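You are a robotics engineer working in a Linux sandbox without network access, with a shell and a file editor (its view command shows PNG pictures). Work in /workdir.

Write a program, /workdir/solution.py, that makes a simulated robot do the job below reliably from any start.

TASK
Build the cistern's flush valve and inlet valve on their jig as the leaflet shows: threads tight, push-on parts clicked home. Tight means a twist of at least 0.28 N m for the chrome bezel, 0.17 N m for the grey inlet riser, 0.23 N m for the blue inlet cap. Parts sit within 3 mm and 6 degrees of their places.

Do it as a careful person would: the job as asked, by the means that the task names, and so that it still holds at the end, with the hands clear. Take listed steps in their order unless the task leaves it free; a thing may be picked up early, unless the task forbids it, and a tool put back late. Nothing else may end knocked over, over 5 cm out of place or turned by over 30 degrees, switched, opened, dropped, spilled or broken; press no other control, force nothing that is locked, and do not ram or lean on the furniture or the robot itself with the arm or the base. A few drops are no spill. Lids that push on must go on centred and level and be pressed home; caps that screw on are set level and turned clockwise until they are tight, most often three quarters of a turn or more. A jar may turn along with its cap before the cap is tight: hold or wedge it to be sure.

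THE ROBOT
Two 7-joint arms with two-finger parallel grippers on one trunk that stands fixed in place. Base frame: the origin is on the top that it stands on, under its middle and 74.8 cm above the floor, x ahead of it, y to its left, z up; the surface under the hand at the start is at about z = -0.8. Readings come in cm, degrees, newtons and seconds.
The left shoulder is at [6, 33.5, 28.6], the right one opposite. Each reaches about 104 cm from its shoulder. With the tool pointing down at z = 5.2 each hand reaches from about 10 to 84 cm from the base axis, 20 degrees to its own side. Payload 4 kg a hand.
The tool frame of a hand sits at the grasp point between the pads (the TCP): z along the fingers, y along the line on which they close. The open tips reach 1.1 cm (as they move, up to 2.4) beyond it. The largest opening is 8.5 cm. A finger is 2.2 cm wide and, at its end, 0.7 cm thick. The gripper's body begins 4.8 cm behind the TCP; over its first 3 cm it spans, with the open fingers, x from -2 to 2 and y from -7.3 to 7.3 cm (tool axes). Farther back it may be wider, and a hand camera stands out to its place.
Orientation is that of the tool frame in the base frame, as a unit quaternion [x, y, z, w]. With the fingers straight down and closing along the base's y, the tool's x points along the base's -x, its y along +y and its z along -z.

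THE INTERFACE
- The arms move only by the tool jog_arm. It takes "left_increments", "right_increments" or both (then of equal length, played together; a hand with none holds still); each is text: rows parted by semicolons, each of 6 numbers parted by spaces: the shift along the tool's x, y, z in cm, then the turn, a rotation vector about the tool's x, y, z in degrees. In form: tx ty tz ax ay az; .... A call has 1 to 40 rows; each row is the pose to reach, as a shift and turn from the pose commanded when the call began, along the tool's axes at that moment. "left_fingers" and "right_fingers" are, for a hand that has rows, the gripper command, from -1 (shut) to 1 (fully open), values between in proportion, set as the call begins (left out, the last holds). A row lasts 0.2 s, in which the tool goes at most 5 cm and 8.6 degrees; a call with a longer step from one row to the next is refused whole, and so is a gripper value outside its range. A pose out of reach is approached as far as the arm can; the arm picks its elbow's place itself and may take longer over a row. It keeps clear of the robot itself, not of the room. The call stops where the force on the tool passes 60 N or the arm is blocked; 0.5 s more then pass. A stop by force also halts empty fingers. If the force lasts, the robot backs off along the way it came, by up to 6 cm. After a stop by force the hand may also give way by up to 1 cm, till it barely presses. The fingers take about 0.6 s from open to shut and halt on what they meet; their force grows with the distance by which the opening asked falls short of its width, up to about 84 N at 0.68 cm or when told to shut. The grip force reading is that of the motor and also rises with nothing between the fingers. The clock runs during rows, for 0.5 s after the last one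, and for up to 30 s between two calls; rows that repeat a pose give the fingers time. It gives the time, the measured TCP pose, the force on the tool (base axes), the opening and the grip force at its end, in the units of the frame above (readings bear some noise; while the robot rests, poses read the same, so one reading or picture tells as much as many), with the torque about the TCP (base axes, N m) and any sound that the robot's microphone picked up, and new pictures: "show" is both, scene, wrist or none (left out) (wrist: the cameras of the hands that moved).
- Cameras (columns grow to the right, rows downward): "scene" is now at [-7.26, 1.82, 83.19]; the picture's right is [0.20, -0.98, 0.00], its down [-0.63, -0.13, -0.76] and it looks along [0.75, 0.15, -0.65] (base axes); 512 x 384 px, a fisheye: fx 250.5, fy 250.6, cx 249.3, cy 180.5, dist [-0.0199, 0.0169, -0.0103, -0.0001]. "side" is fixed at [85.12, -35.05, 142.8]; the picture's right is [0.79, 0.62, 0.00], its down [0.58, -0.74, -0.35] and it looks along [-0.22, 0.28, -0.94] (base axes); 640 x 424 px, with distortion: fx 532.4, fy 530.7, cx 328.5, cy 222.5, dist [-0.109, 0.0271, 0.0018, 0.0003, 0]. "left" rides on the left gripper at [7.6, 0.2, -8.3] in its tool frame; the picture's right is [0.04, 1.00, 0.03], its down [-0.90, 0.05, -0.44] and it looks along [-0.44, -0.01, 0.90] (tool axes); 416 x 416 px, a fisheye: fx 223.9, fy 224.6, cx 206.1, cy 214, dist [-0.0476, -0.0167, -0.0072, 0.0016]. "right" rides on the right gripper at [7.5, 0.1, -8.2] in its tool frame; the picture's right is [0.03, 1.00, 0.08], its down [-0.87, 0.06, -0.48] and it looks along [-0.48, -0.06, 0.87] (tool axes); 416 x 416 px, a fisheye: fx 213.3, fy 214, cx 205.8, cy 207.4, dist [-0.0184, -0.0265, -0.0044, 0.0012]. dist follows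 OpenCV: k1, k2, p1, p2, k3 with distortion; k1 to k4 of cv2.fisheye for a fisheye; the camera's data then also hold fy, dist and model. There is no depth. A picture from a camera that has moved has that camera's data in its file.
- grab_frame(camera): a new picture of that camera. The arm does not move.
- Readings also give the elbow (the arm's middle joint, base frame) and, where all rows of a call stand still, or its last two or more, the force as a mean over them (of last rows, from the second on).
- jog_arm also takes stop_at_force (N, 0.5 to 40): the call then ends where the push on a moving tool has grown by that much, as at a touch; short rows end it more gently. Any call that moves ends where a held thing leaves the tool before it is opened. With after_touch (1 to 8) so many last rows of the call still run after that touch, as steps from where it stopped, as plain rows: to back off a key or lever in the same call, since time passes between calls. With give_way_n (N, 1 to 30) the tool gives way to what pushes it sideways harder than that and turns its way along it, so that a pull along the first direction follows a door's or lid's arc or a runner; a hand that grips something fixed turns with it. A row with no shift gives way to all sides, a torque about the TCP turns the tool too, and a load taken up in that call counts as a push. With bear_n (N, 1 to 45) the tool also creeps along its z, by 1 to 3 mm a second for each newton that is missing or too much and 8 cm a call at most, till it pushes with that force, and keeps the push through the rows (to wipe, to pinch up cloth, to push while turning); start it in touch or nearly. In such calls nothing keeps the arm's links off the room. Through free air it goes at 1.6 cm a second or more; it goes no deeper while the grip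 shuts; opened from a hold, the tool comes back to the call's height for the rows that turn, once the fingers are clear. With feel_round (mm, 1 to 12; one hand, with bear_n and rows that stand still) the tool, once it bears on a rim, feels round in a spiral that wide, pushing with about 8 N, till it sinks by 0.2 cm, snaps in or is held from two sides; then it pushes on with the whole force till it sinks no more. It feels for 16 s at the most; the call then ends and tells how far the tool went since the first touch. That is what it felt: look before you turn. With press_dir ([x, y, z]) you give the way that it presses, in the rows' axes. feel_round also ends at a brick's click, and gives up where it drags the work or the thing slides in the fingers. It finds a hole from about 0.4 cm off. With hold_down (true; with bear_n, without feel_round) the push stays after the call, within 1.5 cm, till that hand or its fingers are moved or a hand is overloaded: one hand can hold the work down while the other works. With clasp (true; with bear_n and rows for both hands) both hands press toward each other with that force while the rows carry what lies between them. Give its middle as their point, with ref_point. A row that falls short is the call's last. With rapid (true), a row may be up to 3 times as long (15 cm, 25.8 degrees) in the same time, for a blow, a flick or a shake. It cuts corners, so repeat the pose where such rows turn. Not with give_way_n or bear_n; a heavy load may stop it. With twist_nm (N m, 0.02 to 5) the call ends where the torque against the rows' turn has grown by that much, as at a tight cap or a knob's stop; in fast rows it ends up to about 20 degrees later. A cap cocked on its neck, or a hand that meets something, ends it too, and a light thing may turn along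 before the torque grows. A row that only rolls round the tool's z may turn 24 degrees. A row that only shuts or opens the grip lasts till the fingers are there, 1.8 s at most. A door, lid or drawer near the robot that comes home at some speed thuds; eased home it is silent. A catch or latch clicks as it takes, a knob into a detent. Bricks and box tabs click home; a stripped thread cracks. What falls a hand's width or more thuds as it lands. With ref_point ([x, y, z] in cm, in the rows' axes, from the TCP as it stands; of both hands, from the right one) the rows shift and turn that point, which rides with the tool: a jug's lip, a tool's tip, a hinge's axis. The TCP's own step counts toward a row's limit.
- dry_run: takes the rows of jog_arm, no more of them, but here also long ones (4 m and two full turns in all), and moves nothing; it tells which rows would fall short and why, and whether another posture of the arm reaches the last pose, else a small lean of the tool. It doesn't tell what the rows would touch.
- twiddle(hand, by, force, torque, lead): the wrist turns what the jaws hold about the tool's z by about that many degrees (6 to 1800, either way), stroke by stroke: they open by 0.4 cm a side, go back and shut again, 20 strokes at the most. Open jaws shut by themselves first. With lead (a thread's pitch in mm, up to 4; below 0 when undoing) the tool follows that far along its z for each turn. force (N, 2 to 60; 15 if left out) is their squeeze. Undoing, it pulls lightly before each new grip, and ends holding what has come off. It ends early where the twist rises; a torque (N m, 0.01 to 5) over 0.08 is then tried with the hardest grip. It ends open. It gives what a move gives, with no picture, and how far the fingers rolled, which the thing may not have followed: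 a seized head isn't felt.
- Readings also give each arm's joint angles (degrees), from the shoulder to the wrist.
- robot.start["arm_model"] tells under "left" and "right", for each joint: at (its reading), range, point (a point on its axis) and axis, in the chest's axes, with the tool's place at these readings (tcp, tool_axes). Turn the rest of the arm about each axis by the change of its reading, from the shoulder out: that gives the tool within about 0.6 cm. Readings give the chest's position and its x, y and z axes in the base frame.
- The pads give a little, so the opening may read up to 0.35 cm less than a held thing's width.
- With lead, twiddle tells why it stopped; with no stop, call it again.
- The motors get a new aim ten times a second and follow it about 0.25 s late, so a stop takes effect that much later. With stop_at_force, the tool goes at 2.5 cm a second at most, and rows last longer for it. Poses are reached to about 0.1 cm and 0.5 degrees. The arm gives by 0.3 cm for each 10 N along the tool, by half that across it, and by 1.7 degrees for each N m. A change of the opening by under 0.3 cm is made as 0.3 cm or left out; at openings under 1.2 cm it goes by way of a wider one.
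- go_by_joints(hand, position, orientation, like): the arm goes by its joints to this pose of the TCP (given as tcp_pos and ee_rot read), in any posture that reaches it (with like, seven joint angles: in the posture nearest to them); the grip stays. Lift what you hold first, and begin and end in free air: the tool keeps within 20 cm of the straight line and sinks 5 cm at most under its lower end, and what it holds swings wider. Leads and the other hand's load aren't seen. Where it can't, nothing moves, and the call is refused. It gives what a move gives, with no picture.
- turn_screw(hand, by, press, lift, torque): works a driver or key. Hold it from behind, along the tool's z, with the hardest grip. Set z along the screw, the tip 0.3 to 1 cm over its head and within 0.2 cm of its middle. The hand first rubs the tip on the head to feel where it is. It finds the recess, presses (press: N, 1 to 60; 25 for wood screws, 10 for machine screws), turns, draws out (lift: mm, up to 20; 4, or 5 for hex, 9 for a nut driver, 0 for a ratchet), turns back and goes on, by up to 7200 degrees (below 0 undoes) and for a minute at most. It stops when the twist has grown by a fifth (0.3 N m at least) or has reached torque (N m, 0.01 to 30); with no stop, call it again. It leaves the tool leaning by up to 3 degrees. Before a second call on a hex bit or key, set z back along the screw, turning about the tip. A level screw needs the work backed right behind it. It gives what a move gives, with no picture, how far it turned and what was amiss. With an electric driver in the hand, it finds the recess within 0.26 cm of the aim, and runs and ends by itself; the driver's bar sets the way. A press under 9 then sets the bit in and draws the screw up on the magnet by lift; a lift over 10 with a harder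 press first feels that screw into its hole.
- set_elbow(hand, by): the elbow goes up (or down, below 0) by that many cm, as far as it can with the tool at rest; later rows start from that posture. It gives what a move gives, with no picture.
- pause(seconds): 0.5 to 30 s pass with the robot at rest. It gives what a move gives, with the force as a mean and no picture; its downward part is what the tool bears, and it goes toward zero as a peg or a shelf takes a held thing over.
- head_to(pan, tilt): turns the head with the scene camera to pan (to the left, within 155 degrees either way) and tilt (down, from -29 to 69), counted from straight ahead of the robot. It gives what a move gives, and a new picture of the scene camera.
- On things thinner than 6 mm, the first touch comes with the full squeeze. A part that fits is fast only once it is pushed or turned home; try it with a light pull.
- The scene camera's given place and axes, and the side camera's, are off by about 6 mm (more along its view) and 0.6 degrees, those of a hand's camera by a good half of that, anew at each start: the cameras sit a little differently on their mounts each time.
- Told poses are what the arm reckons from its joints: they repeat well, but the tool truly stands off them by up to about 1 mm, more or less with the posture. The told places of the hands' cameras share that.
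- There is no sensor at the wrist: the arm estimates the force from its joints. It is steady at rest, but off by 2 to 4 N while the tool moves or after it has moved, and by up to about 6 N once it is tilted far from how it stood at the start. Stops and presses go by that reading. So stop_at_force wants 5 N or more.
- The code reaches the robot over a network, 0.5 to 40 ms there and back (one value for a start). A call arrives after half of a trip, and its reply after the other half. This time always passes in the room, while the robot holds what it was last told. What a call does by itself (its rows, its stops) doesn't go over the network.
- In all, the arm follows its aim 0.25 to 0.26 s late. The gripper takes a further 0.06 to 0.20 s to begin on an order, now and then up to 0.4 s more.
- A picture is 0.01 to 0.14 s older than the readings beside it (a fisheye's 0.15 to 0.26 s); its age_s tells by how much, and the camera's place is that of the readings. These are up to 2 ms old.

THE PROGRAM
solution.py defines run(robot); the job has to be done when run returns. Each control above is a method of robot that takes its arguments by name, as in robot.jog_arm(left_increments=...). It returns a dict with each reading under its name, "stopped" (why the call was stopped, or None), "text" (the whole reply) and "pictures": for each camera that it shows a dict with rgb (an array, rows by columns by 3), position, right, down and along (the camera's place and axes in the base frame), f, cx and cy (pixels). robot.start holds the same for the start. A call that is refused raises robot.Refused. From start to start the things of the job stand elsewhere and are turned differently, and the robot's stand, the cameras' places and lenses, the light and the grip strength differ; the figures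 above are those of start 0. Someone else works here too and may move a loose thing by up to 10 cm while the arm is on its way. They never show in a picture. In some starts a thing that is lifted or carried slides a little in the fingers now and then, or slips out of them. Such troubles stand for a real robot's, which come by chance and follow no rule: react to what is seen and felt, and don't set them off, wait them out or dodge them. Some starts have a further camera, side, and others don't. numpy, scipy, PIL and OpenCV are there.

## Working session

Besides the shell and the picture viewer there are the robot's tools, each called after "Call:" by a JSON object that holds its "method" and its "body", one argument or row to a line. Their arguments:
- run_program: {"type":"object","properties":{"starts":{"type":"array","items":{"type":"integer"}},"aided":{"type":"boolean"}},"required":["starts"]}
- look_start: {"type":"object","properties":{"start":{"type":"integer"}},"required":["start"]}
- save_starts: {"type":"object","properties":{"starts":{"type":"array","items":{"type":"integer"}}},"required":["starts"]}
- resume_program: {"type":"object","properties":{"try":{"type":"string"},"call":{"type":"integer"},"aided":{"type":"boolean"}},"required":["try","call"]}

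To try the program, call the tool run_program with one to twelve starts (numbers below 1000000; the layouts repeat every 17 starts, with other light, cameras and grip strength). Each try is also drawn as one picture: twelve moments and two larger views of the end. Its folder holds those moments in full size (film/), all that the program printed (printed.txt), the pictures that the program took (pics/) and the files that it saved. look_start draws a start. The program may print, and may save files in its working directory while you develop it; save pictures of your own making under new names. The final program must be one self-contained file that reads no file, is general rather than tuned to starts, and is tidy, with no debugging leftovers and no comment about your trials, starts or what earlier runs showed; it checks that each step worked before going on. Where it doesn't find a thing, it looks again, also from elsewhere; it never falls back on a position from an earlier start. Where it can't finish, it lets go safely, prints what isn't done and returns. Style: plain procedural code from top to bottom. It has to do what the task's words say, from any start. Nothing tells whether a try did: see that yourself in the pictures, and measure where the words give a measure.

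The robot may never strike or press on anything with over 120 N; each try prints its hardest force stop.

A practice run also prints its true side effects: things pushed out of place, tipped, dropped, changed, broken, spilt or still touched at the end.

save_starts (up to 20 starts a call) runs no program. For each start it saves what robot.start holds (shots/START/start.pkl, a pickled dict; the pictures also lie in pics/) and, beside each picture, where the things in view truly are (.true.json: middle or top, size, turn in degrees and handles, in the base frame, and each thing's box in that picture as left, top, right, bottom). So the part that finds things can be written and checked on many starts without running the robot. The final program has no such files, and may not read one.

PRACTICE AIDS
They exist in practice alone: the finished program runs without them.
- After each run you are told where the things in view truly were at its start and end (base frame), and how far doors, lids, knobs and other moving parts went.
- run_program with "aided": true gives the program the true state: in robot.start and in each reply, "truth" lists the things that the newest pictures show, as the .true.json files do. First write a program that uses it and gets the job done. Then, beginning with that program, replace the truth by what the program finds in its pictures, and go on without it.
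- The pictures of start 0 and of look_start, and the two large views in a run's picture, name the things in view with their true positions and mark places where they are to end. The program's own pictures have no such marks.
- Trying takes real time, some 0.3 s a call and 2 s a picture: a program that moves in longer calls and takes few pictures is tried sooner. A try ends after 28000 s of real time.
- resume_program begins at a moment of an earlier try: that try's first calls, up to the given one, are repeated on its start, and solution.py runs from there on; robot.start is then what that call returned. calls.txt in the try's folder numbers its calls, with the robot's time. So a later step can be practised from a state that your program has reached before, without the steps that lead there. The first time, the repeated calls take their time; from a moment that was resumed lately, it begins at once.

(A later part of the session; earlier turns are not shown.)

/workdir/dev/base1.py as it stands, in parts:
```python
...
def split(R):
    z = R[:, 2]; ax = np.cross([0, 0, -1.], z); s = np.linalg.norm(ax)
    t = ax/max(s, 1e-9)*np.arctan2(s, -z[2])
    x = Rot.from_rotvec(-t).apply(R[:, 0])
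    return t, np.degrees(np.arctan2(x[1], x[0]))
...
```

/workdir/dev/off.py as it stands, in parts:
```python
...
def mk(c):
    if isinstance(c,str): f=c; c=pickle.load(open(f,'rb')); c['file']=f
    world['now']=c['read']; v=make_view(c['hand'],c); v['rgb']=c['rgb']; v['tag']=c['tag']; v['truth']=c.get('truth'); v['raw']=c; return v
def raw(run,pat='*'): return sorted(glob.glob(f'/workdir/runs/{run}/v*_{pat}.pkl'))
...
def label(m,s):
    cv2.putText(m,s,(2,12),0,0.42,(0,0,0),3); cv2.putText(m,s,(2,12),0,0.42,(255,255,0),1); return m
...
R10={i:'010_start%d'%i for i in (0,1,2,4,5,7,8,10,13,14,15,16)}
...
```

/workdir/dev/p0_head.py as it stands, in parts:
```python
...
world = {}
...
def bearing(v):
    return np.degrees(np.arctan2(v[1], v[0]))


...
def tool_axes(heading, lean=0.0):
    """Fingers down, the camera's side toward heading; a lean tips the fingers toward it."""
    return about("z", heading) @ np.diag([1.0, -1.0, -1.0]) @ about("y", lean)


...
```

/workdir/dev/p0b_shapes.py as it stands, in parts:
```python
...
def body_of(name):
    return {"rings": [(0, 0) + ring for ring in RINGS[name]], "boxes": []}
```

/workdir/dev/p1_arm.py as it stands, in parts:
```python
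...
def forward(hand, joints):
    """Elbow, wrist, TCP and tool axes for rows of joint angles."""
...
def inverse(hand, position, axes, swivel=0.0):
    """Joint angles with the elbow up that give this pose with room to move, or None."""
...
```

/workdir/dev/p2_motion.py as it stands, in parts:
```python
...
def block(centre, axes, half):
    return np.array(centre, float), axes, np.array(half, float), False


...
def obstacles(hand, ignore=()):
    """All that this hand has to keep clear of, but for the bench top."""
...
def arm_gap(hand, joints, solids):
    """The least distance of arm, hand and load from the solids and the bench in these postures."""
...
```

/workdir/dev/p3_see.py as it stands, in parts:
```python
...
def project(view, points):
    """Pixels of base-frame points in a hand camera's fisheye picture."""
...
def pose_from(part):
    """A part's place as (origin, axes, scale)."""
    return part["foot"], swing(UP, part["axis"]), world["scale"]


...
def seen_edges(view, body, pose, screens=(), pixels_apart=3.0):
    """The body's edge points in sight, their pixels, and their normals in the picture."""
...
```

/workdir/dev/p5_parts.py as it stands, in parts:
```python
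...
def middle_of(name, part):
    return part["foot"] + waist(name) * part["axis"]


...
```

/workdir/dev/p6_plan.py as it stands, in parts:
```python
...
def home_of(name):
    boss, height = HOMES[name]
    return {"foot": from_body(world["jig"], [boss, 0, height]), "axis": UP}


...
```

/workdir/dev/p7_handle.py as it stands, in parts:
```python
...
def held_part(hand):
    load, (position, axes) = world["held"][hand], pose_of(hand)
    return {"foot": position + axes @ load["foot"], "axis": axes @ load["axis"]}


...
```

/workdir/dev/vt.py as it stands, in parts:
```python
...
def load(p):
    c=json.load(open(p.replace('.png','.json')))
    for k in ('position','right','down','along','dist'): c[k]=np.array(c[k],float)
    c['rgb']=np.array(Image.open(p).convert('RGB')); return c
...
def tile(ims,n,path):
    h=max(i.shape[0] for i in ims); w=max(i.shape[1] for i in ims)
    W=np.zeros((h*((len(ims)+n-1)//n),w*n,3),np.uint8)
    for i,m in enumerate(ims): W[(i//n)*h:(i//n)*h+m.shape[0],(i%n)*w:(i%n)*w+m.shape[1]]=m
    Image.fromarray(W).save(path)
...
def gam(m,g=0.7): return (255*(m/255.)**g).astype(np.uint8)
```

```bash
cd /workdir/runs && for s in 1 3; do tail -n 19 012_start$s/log.txt | cut -c1-200; done; tail -n 8 012_start4/log.txt| cut -c1-200; tail -n 12 012_start14/log.txt | cut -c1-200; tail -n 3 012_start14/calls.txt | cut -c1-400
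```

```text
   wait<look<close_ups<survey t150 l [30.71 -6.18 13.13]  F [-1.4  0.1  2.4] Tz0.13 w 8.51 0.1  
   go_joints<route<travel<clo t155 l [30.73 -6.17 13.13]  F [0.1 0.6 1.7] Tz-0.07 w 8.51 0.0  
   wait<look<close_ups<survey t156 l [30.73 -6.18 13.14]  F [0.1 0.5 1.7] Tz-0.08 w 8.51 0.0  
SURVEY {'left': array([ 0.04, -0.13, -0.2 , -0.17,  0.33, -0.79]), 'right': array([ 0.  , -0.5 , -0.08, -0.1 ,  0.19, -0.04])} -0.8435912795194547 0.9363765466261831 {'seal': np.float64(0.67), 'ring':
STEP gasket
   set_fingers<pick t187 l [30.73 -6.18 13.14]  F [0.  0.5 1.6] Tz-0.07 w 7.23 0.0  
   go_joints<route<travel<pic t192 l [ 38.35 -13.73   4.96]  F [-1.4  0.   1.5] Tz0.18 w 7.23 0.0  
   wait<look<pick t193 l [ 38.35 -13.73   5.01]  F [-1.6 -0.1  1.7] Tz0.19 w 7.23 0.0  
 sight gasket [-0.03 -0.02  0.02] [0. 0. 1.] score 0.84
  TRUTH gasket [38.3, -13.7, -0.4] tilt None yaw None -0.1 h0.12 err [ 0.01 -0.03 -0.08]
   glide<pick t194 l [ 38.27 -13.69   3.08]  F [-1.7  0.1  2. ] Tz0.06 w 7.23 0.0  
   glide<lower<pick t195 l [ 38.38 -13.73   1.3 ]  F [-0.6 -0.1  2.5] Tz0.11 w 7.23 0.1  
   glide<pick t196 l [ 38.25 -13.78   1.4 ]  F [-0.4 -0.3  1.9] Tz0.03 w 7.23 0.0  
   set_fingers<pick t197 l [ 38.3  -13.84   1.6 ]  F [-0.5 -0.2  5.2] Tz0.14 w 5.15 0.9  
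   wait<look<pick t198 l [ 38.3  -13.84   1.59]  F [-0.3 -0.1  5.4] Tz0.13 w 5.15 0.9  
 load gasket [ 0.01 -0.    2.4 ] moved [ 0.02 -0.   -0.  ] [ 0.15  0.   -0.  ] score 0.71
  TRUTH gasket [38.4, -13.8, -0.4] tilt None yaw None 0.0 h0.12 err [-0.09 -0.05 -0.08]
TROUBLE the fingers do not hold the gasket
   wait<look<_run_code t199 l [ 38.3  -13.84   1.59]  F [-0.4 -0.1  5.3] Tz0.12 w 5.15 0.7  
   wait<look<close_ups<survey t158 l [33.9  -7.35 13.15]  F [ 0.3  1.2 -0.1] Tz0.15 w 8.51 0.1  
SURVEY {'left': array([-0.2 , -0.06,  0.35,  0.07,  0.32, -0.36]), 'right': array([ 0.15,  0.29, -0.31, -0.21,  0.15, -0.19])} -0.3600201968931219 0.9907727584035567 {'seal': np.float64(0.85), 'ring':
STEP gasket
   set_fingers<pick t189 l [33.9  -7.35 13.15]  F [ 0.5  0.9 -0.4] Tz0.13 w 7.52 0.0  
   go_joints<route<travel<pic t190 l [33.94 -7.3  18.01]  F [ 0.   2.3 -0.1] Tz-0.09 w 7.52 0.1  
   go_joints<route<travel<pic t197 l [ 17.76 -11.61  17.99]  F [ 0.5  0.7 -0.1] Tz0.06 w 7.52 0.0  
   go_joints<route<travel<pic t198 l [ 17.8  -11.59   5.42]  F [-1.6 -0.1  0.1] Tz0.02 w 7.52 0.1  
   wait<look<pick t199 l [ 17.8  -11.6    5.47]  F [-1.7  0.   0.1] Tz0.02 w 7.52 0.0  
 sight gasket [-0.02  0.09  0.03] [0. 0. 1.] score 0.92
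  TRUTH gasket [17.8, -11.6, 0.1] tilt None yaw None 0.4 h0.11 err [-0.03  0.08 -0.07]
   glide<pick t200 l [ 17.74 -11.5    3.48]  F [-1.   0.4  0.6] Tz-0.04 w 7.52 0.1  
   glide<lower<pick t202 l [ 17.71 -11.53   1.83]  F [-0.3  0.8  0.4] Tz0.08 w 7.52 0.0  
   glide<pick t202 l [ 17.82 -11.49   1.86]  F [-0.7  0.7  0.7] Tz0.03 w 7.52 0.0  
   set_fingers<pick t204 l [ 17.85 -11.54   1.87]  F [-0.8  1.   0.3] Tz0.03 w 5.43 0.0  
   wait<look<pick t205 l [ 17.85 -11.54   1.87]  F [-0.8  1.   0.3] Tz0.03 w 5.43 0.2  
 load gasket [-0.09 -0.04  2.18] moved [-0.03 -0.04 -0.01] [ 0.28 -0.    0.  ] score 0.80
  TRUTH gasket [17.9, -11.5, 0.1] tilt None yaw None 0.4 h0.11 err [-0.06  0.06 -0.06]
TROUBLE the fingers do not hold the gasket
   wait<look<_run_code t206 l [ 17.85 -11.54   1.87]  F [-0.8  1.   0.3] Tz0.04 w 5.43 0.1  
   glide<lower<pick t225 r [ 41.09 -25.51   1.87]  F [-1.5 -2.2  0.4] Tz-0.09 w 7.51 0.1  
   glide<pick t226 r [ 41.08 -25.5    1.86]  F [ 0.3 -1.7 -3.3] Tz-0.11 w 7.51 0.0  
   set_fingers<pick t227 r [ 41.08 -25.5    1.86]  F [ 0.4 -1.7 -3. ] Tz-0.12 w 5.44 0.0  
   wait<look<pick t228 r [ 41.08 -25.5    1.86]  F [ 0.4 -1.7 -3.1] Tz-0.11 w 5.44 0.0  
 load gasket [-0.02  0.04  2.12] moved [ 0.    0.04 -0.01] [ 0.53 -0.    0.  ] score 0.89
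  TRUTH gasket [41.0, -25.5, 0.1] tilt None yaw None 0.4 h0.09 err [ 0.12 -0.03 -0.01]
TROUBLE the fingers do not hold the gasket
   wait<look<_run_code t230 r [ 41.08 -25.5    1.86]  F [ 0.4 -1.7 -3.1] Tz-0.12 w 5.44 0.0  
   go_joints<route<travel<ove t83 r [ 25.99 -12.01  33.98]  F [0.2 0.1 0.7] Tz-0.04 w 8.53 0.0  
   wait<look<overview<survey t84 r [ 26.01 -12.    34.03]  F [0.  0.3 0.8] Tz-0.07 w 8.53 0.1  
   go_joints<route<travel<clo t99 r [48.37 -8.45 13.26]  F [-1.1  0.5 -1. ] Tz0.05 w 8.53 0.1  
   wait<look<close_ups<survey t100 r [48.38 -8.44 13.27]  F [-1.1  0.5 -0.8] Tz0.06 w 8.53 0.1  
   go_joints<route<travel<clo t105 r [48.36 -8.42 13.24]  F [-0.4  0.8  0.3] Tz0.03 w 8.53 0.1  
   wait<look<close_ups<survey t106 r [48.37 -8.41 13.26]  F [-0.3  1.   0.3] Tz0.03 w 8.53 0.0  
   go_joints<route<travel<clo t112 r [48.37 -8.35 13.23]  F [0.4 0.1 0.2] Tz-0.09 w 8.53 0.0  
   wait<look<close_ups<survey t113 r [48.38 -8.35 13.25]  F [0.2 0.2 0.3] Tz-0.11 w 8.53 0.0  
   go_joints<route<travel<clo t118 r [48.41 -8.4  13.26]  F [-1.6 -1.  -0.5] Tz-0.11 w 8.53 0.1  
   wait<look<close_ups<survey t119 r [48.41 -8.39 13.26]  F [-1.5 -0.9 -0.6] Tz-0.10 w 8.53 0.1  
   go_joints<route<park<surve t129 r [ 37.94 -32.91  58.78]  F [-0.5  0.9 -1.9] Tz0.01 w 8.53 0.2  
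   go_joints<route<travel<clo t131 l [40.92 30.99 57.08]  F [-2.  -0.7 -1.7] Tz0.21 w 8.53 0.1 and): the force on the tool passed its limit at 60 N (the readings are from 
55 119.1 s grab_frame
56 129.4 s go_by_joints
57 131.1 s go_by_joints
```

View /workdir/runs/012_start14/film.png

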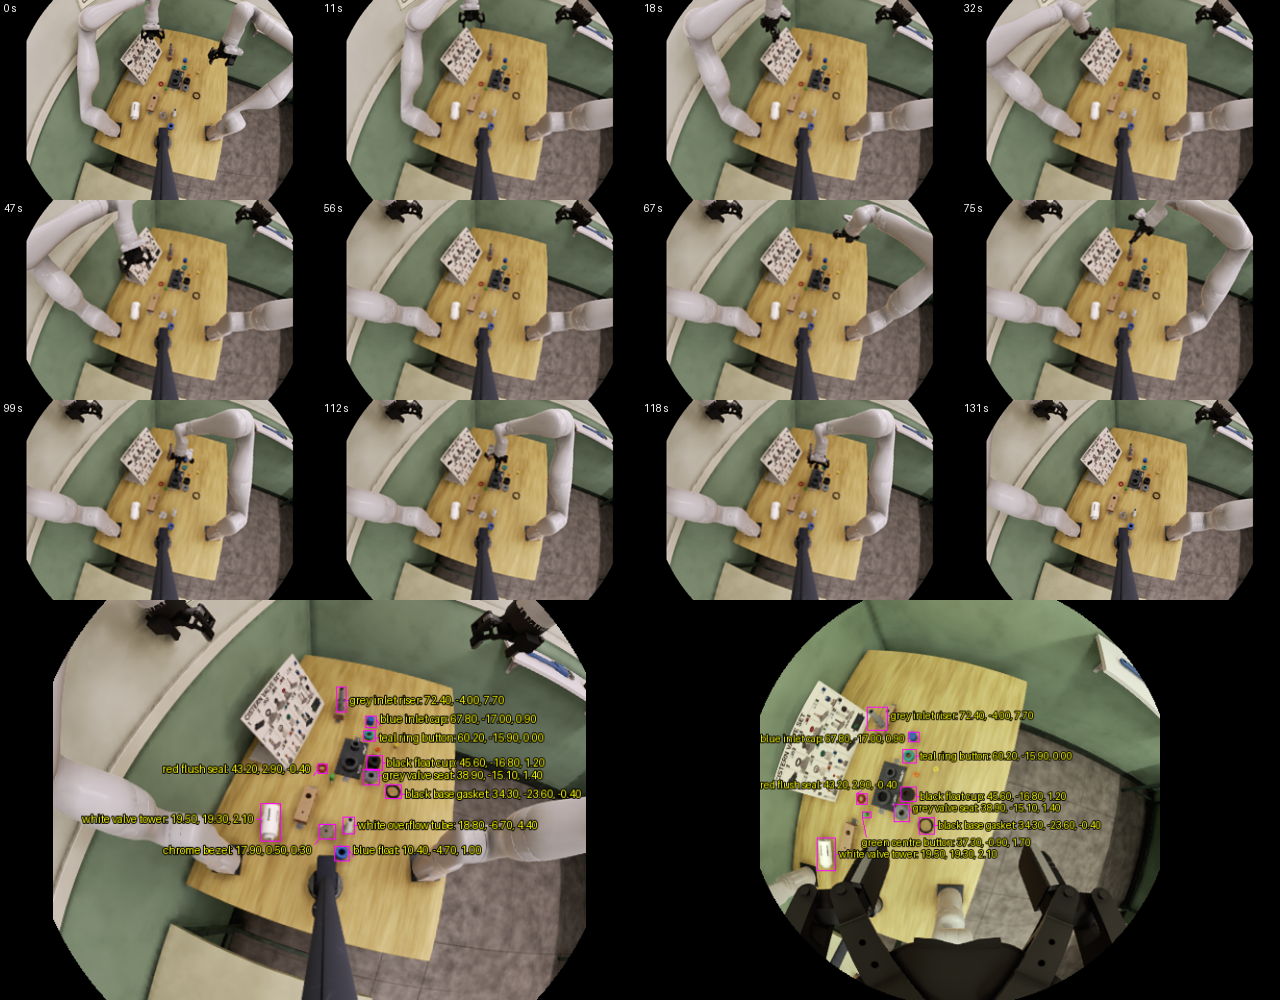

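```bash
cd /workdir/dev && ls ../runs/012_start14/film | tr '\n' ' '; sed -n 55,60p ../runs/010_start14/calls.txt; cat > /tmp/q.py <<'EOF'
exec(open('/workdir/dev/off.py').read())
F=raw('012_start14'); c=pickle.load(open(F[-1],'rb')); world.update(c['world']); V=[mk(f) for f in F]
J=world['jig']; print(J[0],bearing(J[1][:,0]),J[2], 'sheet',world['screens'][1][1][0])
PARK=[0.0, -12.0, 0.0, 70.0, 0.0, 95.0, 0.0]
world['now']=dict(world['now']); world['now']['left_joint angles']=world['now']['right_joint angles']=PARK
print(arm_gap('left',np.array(PARK),obstacles('left')))
out=bearing(J[0]-world['arms']['left']['shoulder'])
for d in (14,17,20):
  for l in (20,0):
    ax=tool_axes(out-135,l); q=inverse('left',J[0]-d*ax[:,2],ax); print(d,l,q, q is not None and arm_gap('left',q,obstacles('left')))
print((np.array([40.92,30.99,57])-J[0])@J[1])
ims=[]
for v in (V[0],V[1],V[5],V[6]):
    m=cv2.resize(v['rgb'],None,fx=1.5,fy=1.5).copy()
    for y,col in ((42,(255,0,0)),(47,(0,0,255))):
        for z in (0,20,40,60):
            P=J[0]+np.array([[x,y,z] for x in range(-70,66,3)])@J[1].T
            for u in project(v,P)*1.5: cv2.circle(m,(int(u[0]),int(u[1])),1,col,-1)
    ims.append(m)
tile(ims,2,'/tmp/t.png')
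EOF
python3 /tmp/q.py
```

```text
00_0s.png 01_11s.png 02_18s.png 03_32s.png 04_47s.png 05_56s.png 06_67s.png 07_75s.png 08_99s.png 09_112s.png 10_118s.png 11_131s.png 55 119.2 s grab_frame
56 128.8 s go_by_joints
57 132.9 s go_by_joints
58 136.9 s go_by_joints
59 138.0 s pause
60 138.0 s grab_frame
[48.4  -8.39 -0.71] -15.161989769419224 0.9748048874752808 sheet [60.03  9.65 -0.49]
-1.7030321361779446
14 20 [ 35.4   70.07   0.    22.44 -11.97 103.59 142.73] 0.5878531202628753
14 0 [ 44.19  46.83   0.    67.84   0.    65.34 135.1 ] 1.6414380550809033
17 20 None False
17 0 [ 44.19  45.12   0.    65.4    0.    69.48 135.1 ] 4.6414380550809
20 20 None False
20 0 [ 44.19  43.69   0.    62.49   0.    73.83 135.1 ] 7.353503235198105
[-17.52  36.05  57.71]
```

View /tmp/t.png

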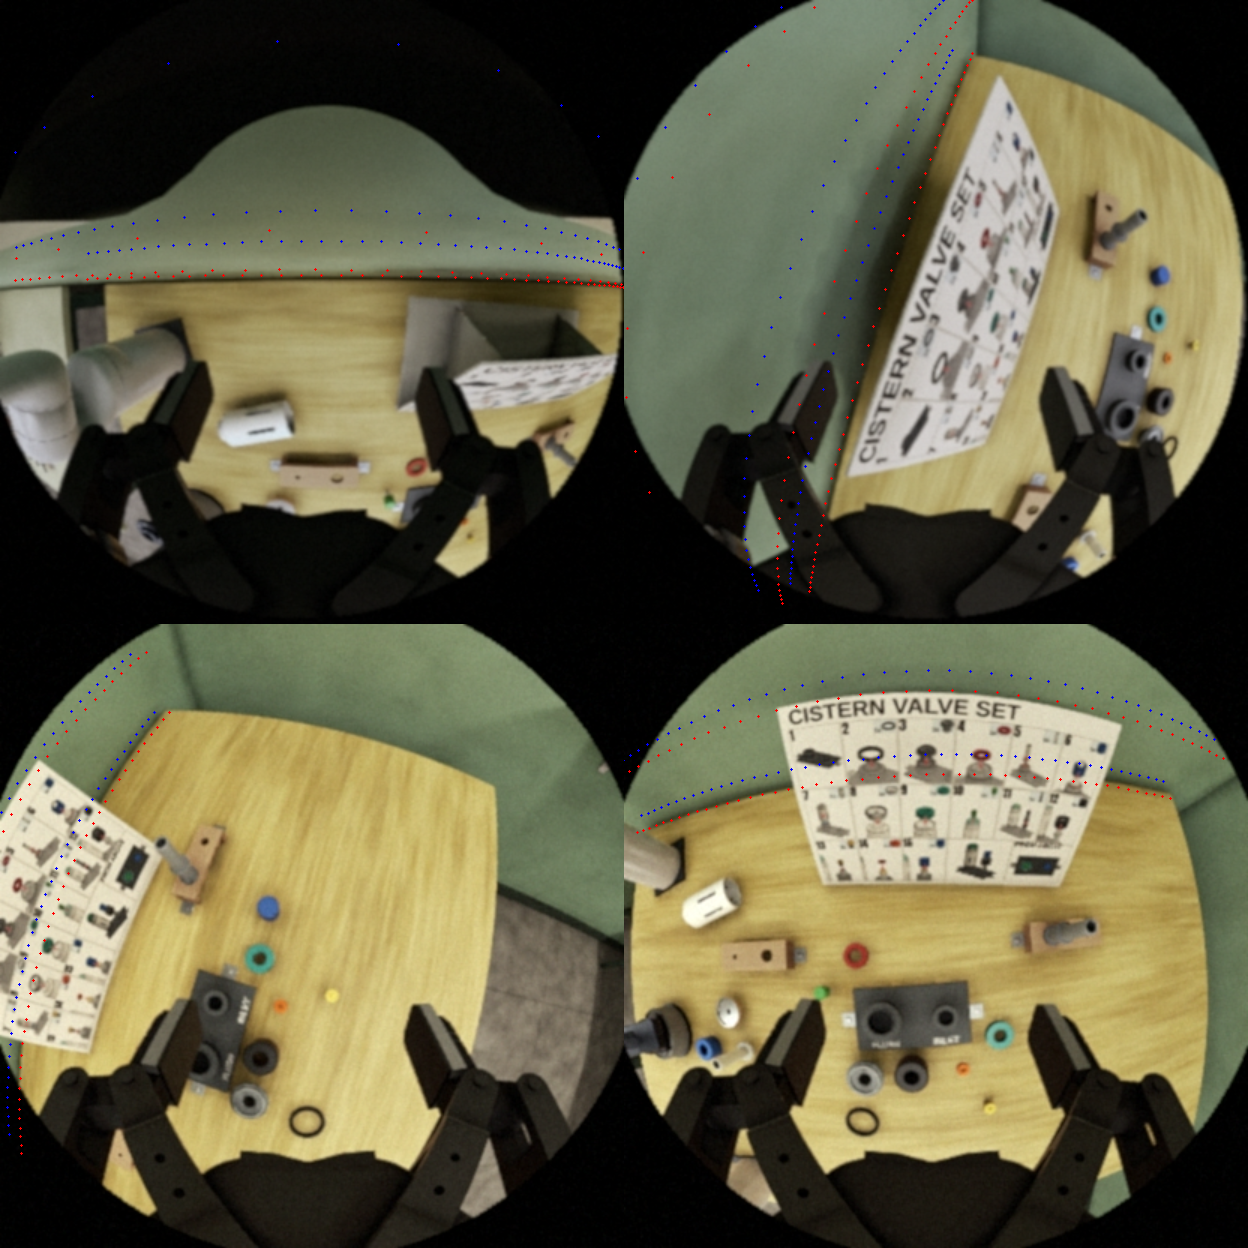

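```bash
cd /workdir/dev && cat > /tmp/q.py <<'EOF'
exec(open('/workdir/dev/off.py').read())
J={i:pickle.load(open(f'wp{i}.pkl','rb'))['jig'] for i in R10}
for i,j in pickle.load(open('jig007.pkl','rb')).items(): J.setdefault(i,j)
for i in sorted(J):
    jig=J[i]; W=[block(jig[0] + jig[1] @ m, jig[1], h) for m,h in (([0, 52, 0], [99, 10, 200]), ([75, 0, 0], [10, 99, 200]))]
    o=[]
    for h,side in (('left',1),('right',-1)):
        Q=[inverse(h,np.array([x,side*y,34.]),tool_axes(side*hd,l)) for x,y,hd,l in ((34, 34, 75, 20), (54, 22, 0, 35), (52, 4, -70, 30), (26, 12, -150, 20))]+[np.array([side*p,-12,0,70,0,95,0.]) for p in (0,15,25)]
        o.append([int(arm_gap(h,q,W)) for q in Q])
    print(i,jig[0][:2],round(bearing(jig[1][:,0])),o)
print(forward('left',[20,-12,0,70,0,95,0.])[2])
for s in (0,1,2,3,14,17,34,40,57):
    r=pickle.load(open(f'/workdir/shots/{s}/start.pkl','rb')); print(s,r['left_tcp_pos'],r['right_tcp_pos'],r['left_joint angles'],r['right_joint angles'])
EOF
python3 /tmp/q.py
```

```text
0 [57.84  5.87] 4 [[3, 5, 5, 5, 3, 1, 0], [23, 23, 23, 23, 23, 23, 23]]
1 [30.52 -5.92] -86 [[23, 13, 13, 23, 23, 23, 23], [23, 16, 14, 23, 23, 22, 18]]
2 [48.73 -1.52] -176 [[15, 18, 18, 18, 10, 10, 11], [3, 7, 7, 7, 4, -3, -7]]
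3 [34.08 -7.34] -90 [[23, 18, 17, 23, 23, 23, 23], [23, 18, 17, 23, 23, 23, 19]]
4 [ 42.86 -11.24] 167 [[10, 13, 13, 13, 4, 4, 5], [3, 6, 6, 6, 3, 4, 0]]
5 [ 45.07 -12.88] 169 [[8, 12, 12, 12, 3, 3, 4], [6, 9, 9, 9, 6, 5, 0]]
6 [ 36.88 -10.13] -75 [[23, 13, 16, 23, 23, 23, 23], [23, 23, 20, 23, 23, 23, 23]]
7 [55.34  7.66] 5 [[4, 7, 7, 7, 5, 2, 1], [23, 23, 23, 23, 23, 23, 23]]
8 [57.91  1.07] -1 [[2, 4, 4, 4, 2, 1, 0], [23, 23, 23, 23, 23, 23, 23]]
9 [34.35 -4.76] -95 [[23, 21, 19, 23, 23, 23, 23], [23, 17, 17, 23, 23, 22, 17]]
10 [46.35 -3.45] 180 [[15, 18, 18, 18, 9, 10, 11], [4, 6, 6, 6, 5, -2, -7]]
11 [ 33.22 -10.11] -96 [[23, 21, 18, 23, 23, 23, 23], [23, 16, 17, 23, 23, 23, 22]]
12 [47.91  4.77] -167 [[22, 23, 23, 23, 16, 17, 18], [0, 7, 9, 8, 0, -5, -9]]
13 [ 42.39 -11.63] 170 [[12, 15, 15, 15, 6, 7, 7], [6, 8, 8, 8, 6, 4, 0]]
14 [48.56 -8.62] -15 [[-2, 4, 6, 6, -2, 5, 3], [23, 23, 23, 23, 23, 23, 23]]
15 [43.04 -4.68] 179 [[18, 21, 21, 21, 12, 13, 13], [4, 6, 6, 6, 5, -1, -6]]
16 [ 36.73 -10.94] -38 [[1, 0, 6, 14, 1, 7, 12], [23, 23, 22, 23, 23, 23, 23]]
17 [57.77  5.89] 4 [[3, 5, 5, 5, 3, 1, 0], [23, 23, 23, 23, 23, 23, 23]]
[[36.   21.98 58.79]]
0 [42.79, 16.91, 32.82] [49.01, -23.51, 27.61] [3.1, 14.7, -26.7, 87.3, 6.6, 79.6, 149.8] [-27.7, 34.5, -67.7, 87.0, 32.3, 80.0, 138.1]
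1 [43.28, 15.51, 25.71] [41.77, -19.3, 27.44] [-3.7, 21.5, -39.7, 95.0, 14.6, 68.8, 140.6] [-19.2, 19.8, -53.6, 97.6, 16.7, 71.0, 141.7]
2 [42.83, 16.8, 34.25] [43.15, -15.82, 34.29] [2.9, 14.5, -27.3, 84.9, 6.7, 82.2, 149.6] [-4.6, 17.6, -40.5, 83.3, 11.5, 83.2, 144.1]
3 [43.01, 16.16, 27.17] [45.2, -30.31, 33.88] [-4.7, 19.9, -39.6, 94.0, 13.3, 70.9, 142.4] [-46.0, 30.2, -81.1, 86.4, 29.9, 88.5, 145.3]
14 [57.07, 8.42, 28.42] [36.42, -28.15, 33.75] [11.6, 40.6, -31.8, 57.1, 20.0, 87.1, 142.1] [114.7, -31.2, 70.1, 102.6, 29.3, 89.0, 131.9]
17 [43.54, 14.8, 28.08] [42.69, -17.07, 26.79] [-2.6, 20.9, -39.5, 91.0, 13.8, 73.1, 140.8] [-11.2, 21.0, -47.4, 95.5, 16.3, 70.6, 140.2]
34 [42.57, 17.43, 34.75] [43.01, -16.26, 26.81] [2.5, 13.6, -26.5, 85.0, 6.1, 82.8, 150.9] [-2.6, 19.3, -36.3, 94.6, 12.1, 69.9, 143.7]
40 [37.63, -0.21, 34.93] [43.55, -37.58, 29.15] [47.9, 20.1, 2.5, 73.9, -0.8, 86.0, 134.5] [50.6, 25.4, 83.5, 99.0, -25.7, 79.0, -142.5]
57 [45.5, 6.41, 27.92] [49.36, -40.01, 31.27] [21.3, 25.7, -19.5, 80.2, 8.5, 75.6, 138.9] [35.7, 30.9, 74.8, 85.0, -29.8, 86.7, -141.3]
```

```bash
cd /workdir/dev && cat > sv.py <<'EOF'
# sv.py half ncols size run:pattern[:name] ...   crops round the part, with and without overlay
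exec(open('/workdir/dev/off.py').read())
half,nc,size=map(int,sys.argv[1:4]); ims=[]
for a in sys.argv[4:]:
    a=a.split(':'); 
    F=raw(a[0],a[1]) if not a[1].lstrip('-').isdigit() else [raw(a[0])[int(a[1])]]
    for f in F:
        c=pickle.load(open(f,'rb')); world.update(c['world']); v=mk(c); h=c['hand']; n=a[2] if len(a)>2 else world.get('step')
        L=world['held'].get(h); P=held_part(h) if L and L['name']==n else world['parts'].get(n) or home_of(n)
        u=project(v,middle_of(n,P)[None])[0]; k=size/2/half; M=np.array([[k,0,size/2-k*u[0]],[0,k,size/2-k*u[1]]])
        m=gam(cv2.warpAffine(v['rgb'],M,(size,size),flags=cv2.INTER_CUBIC),.6).copy()
        if os.environ.get('OV'):
            for q in seen_edges(v,body_of(n),pose_from(P),(),4.0)[1]@M[:,:2].T+M[:,2]: cv2.circle(m,(int(round(q[0])),int(round(q[1]))),1,(255,0,255),-1)
        ims.append(label(m,a[0][9:]+' '+os.path.basename(f)[1:-4]))
tile(ims,nc,'/tmp/t.png')
EOF
python3 sv.py 90 3 400 012_start1:-3 012_start3:-3 012_start4:-3 012_start1:-2 012_start3:-2 012_start4:-2
```

```text
(no output)
```

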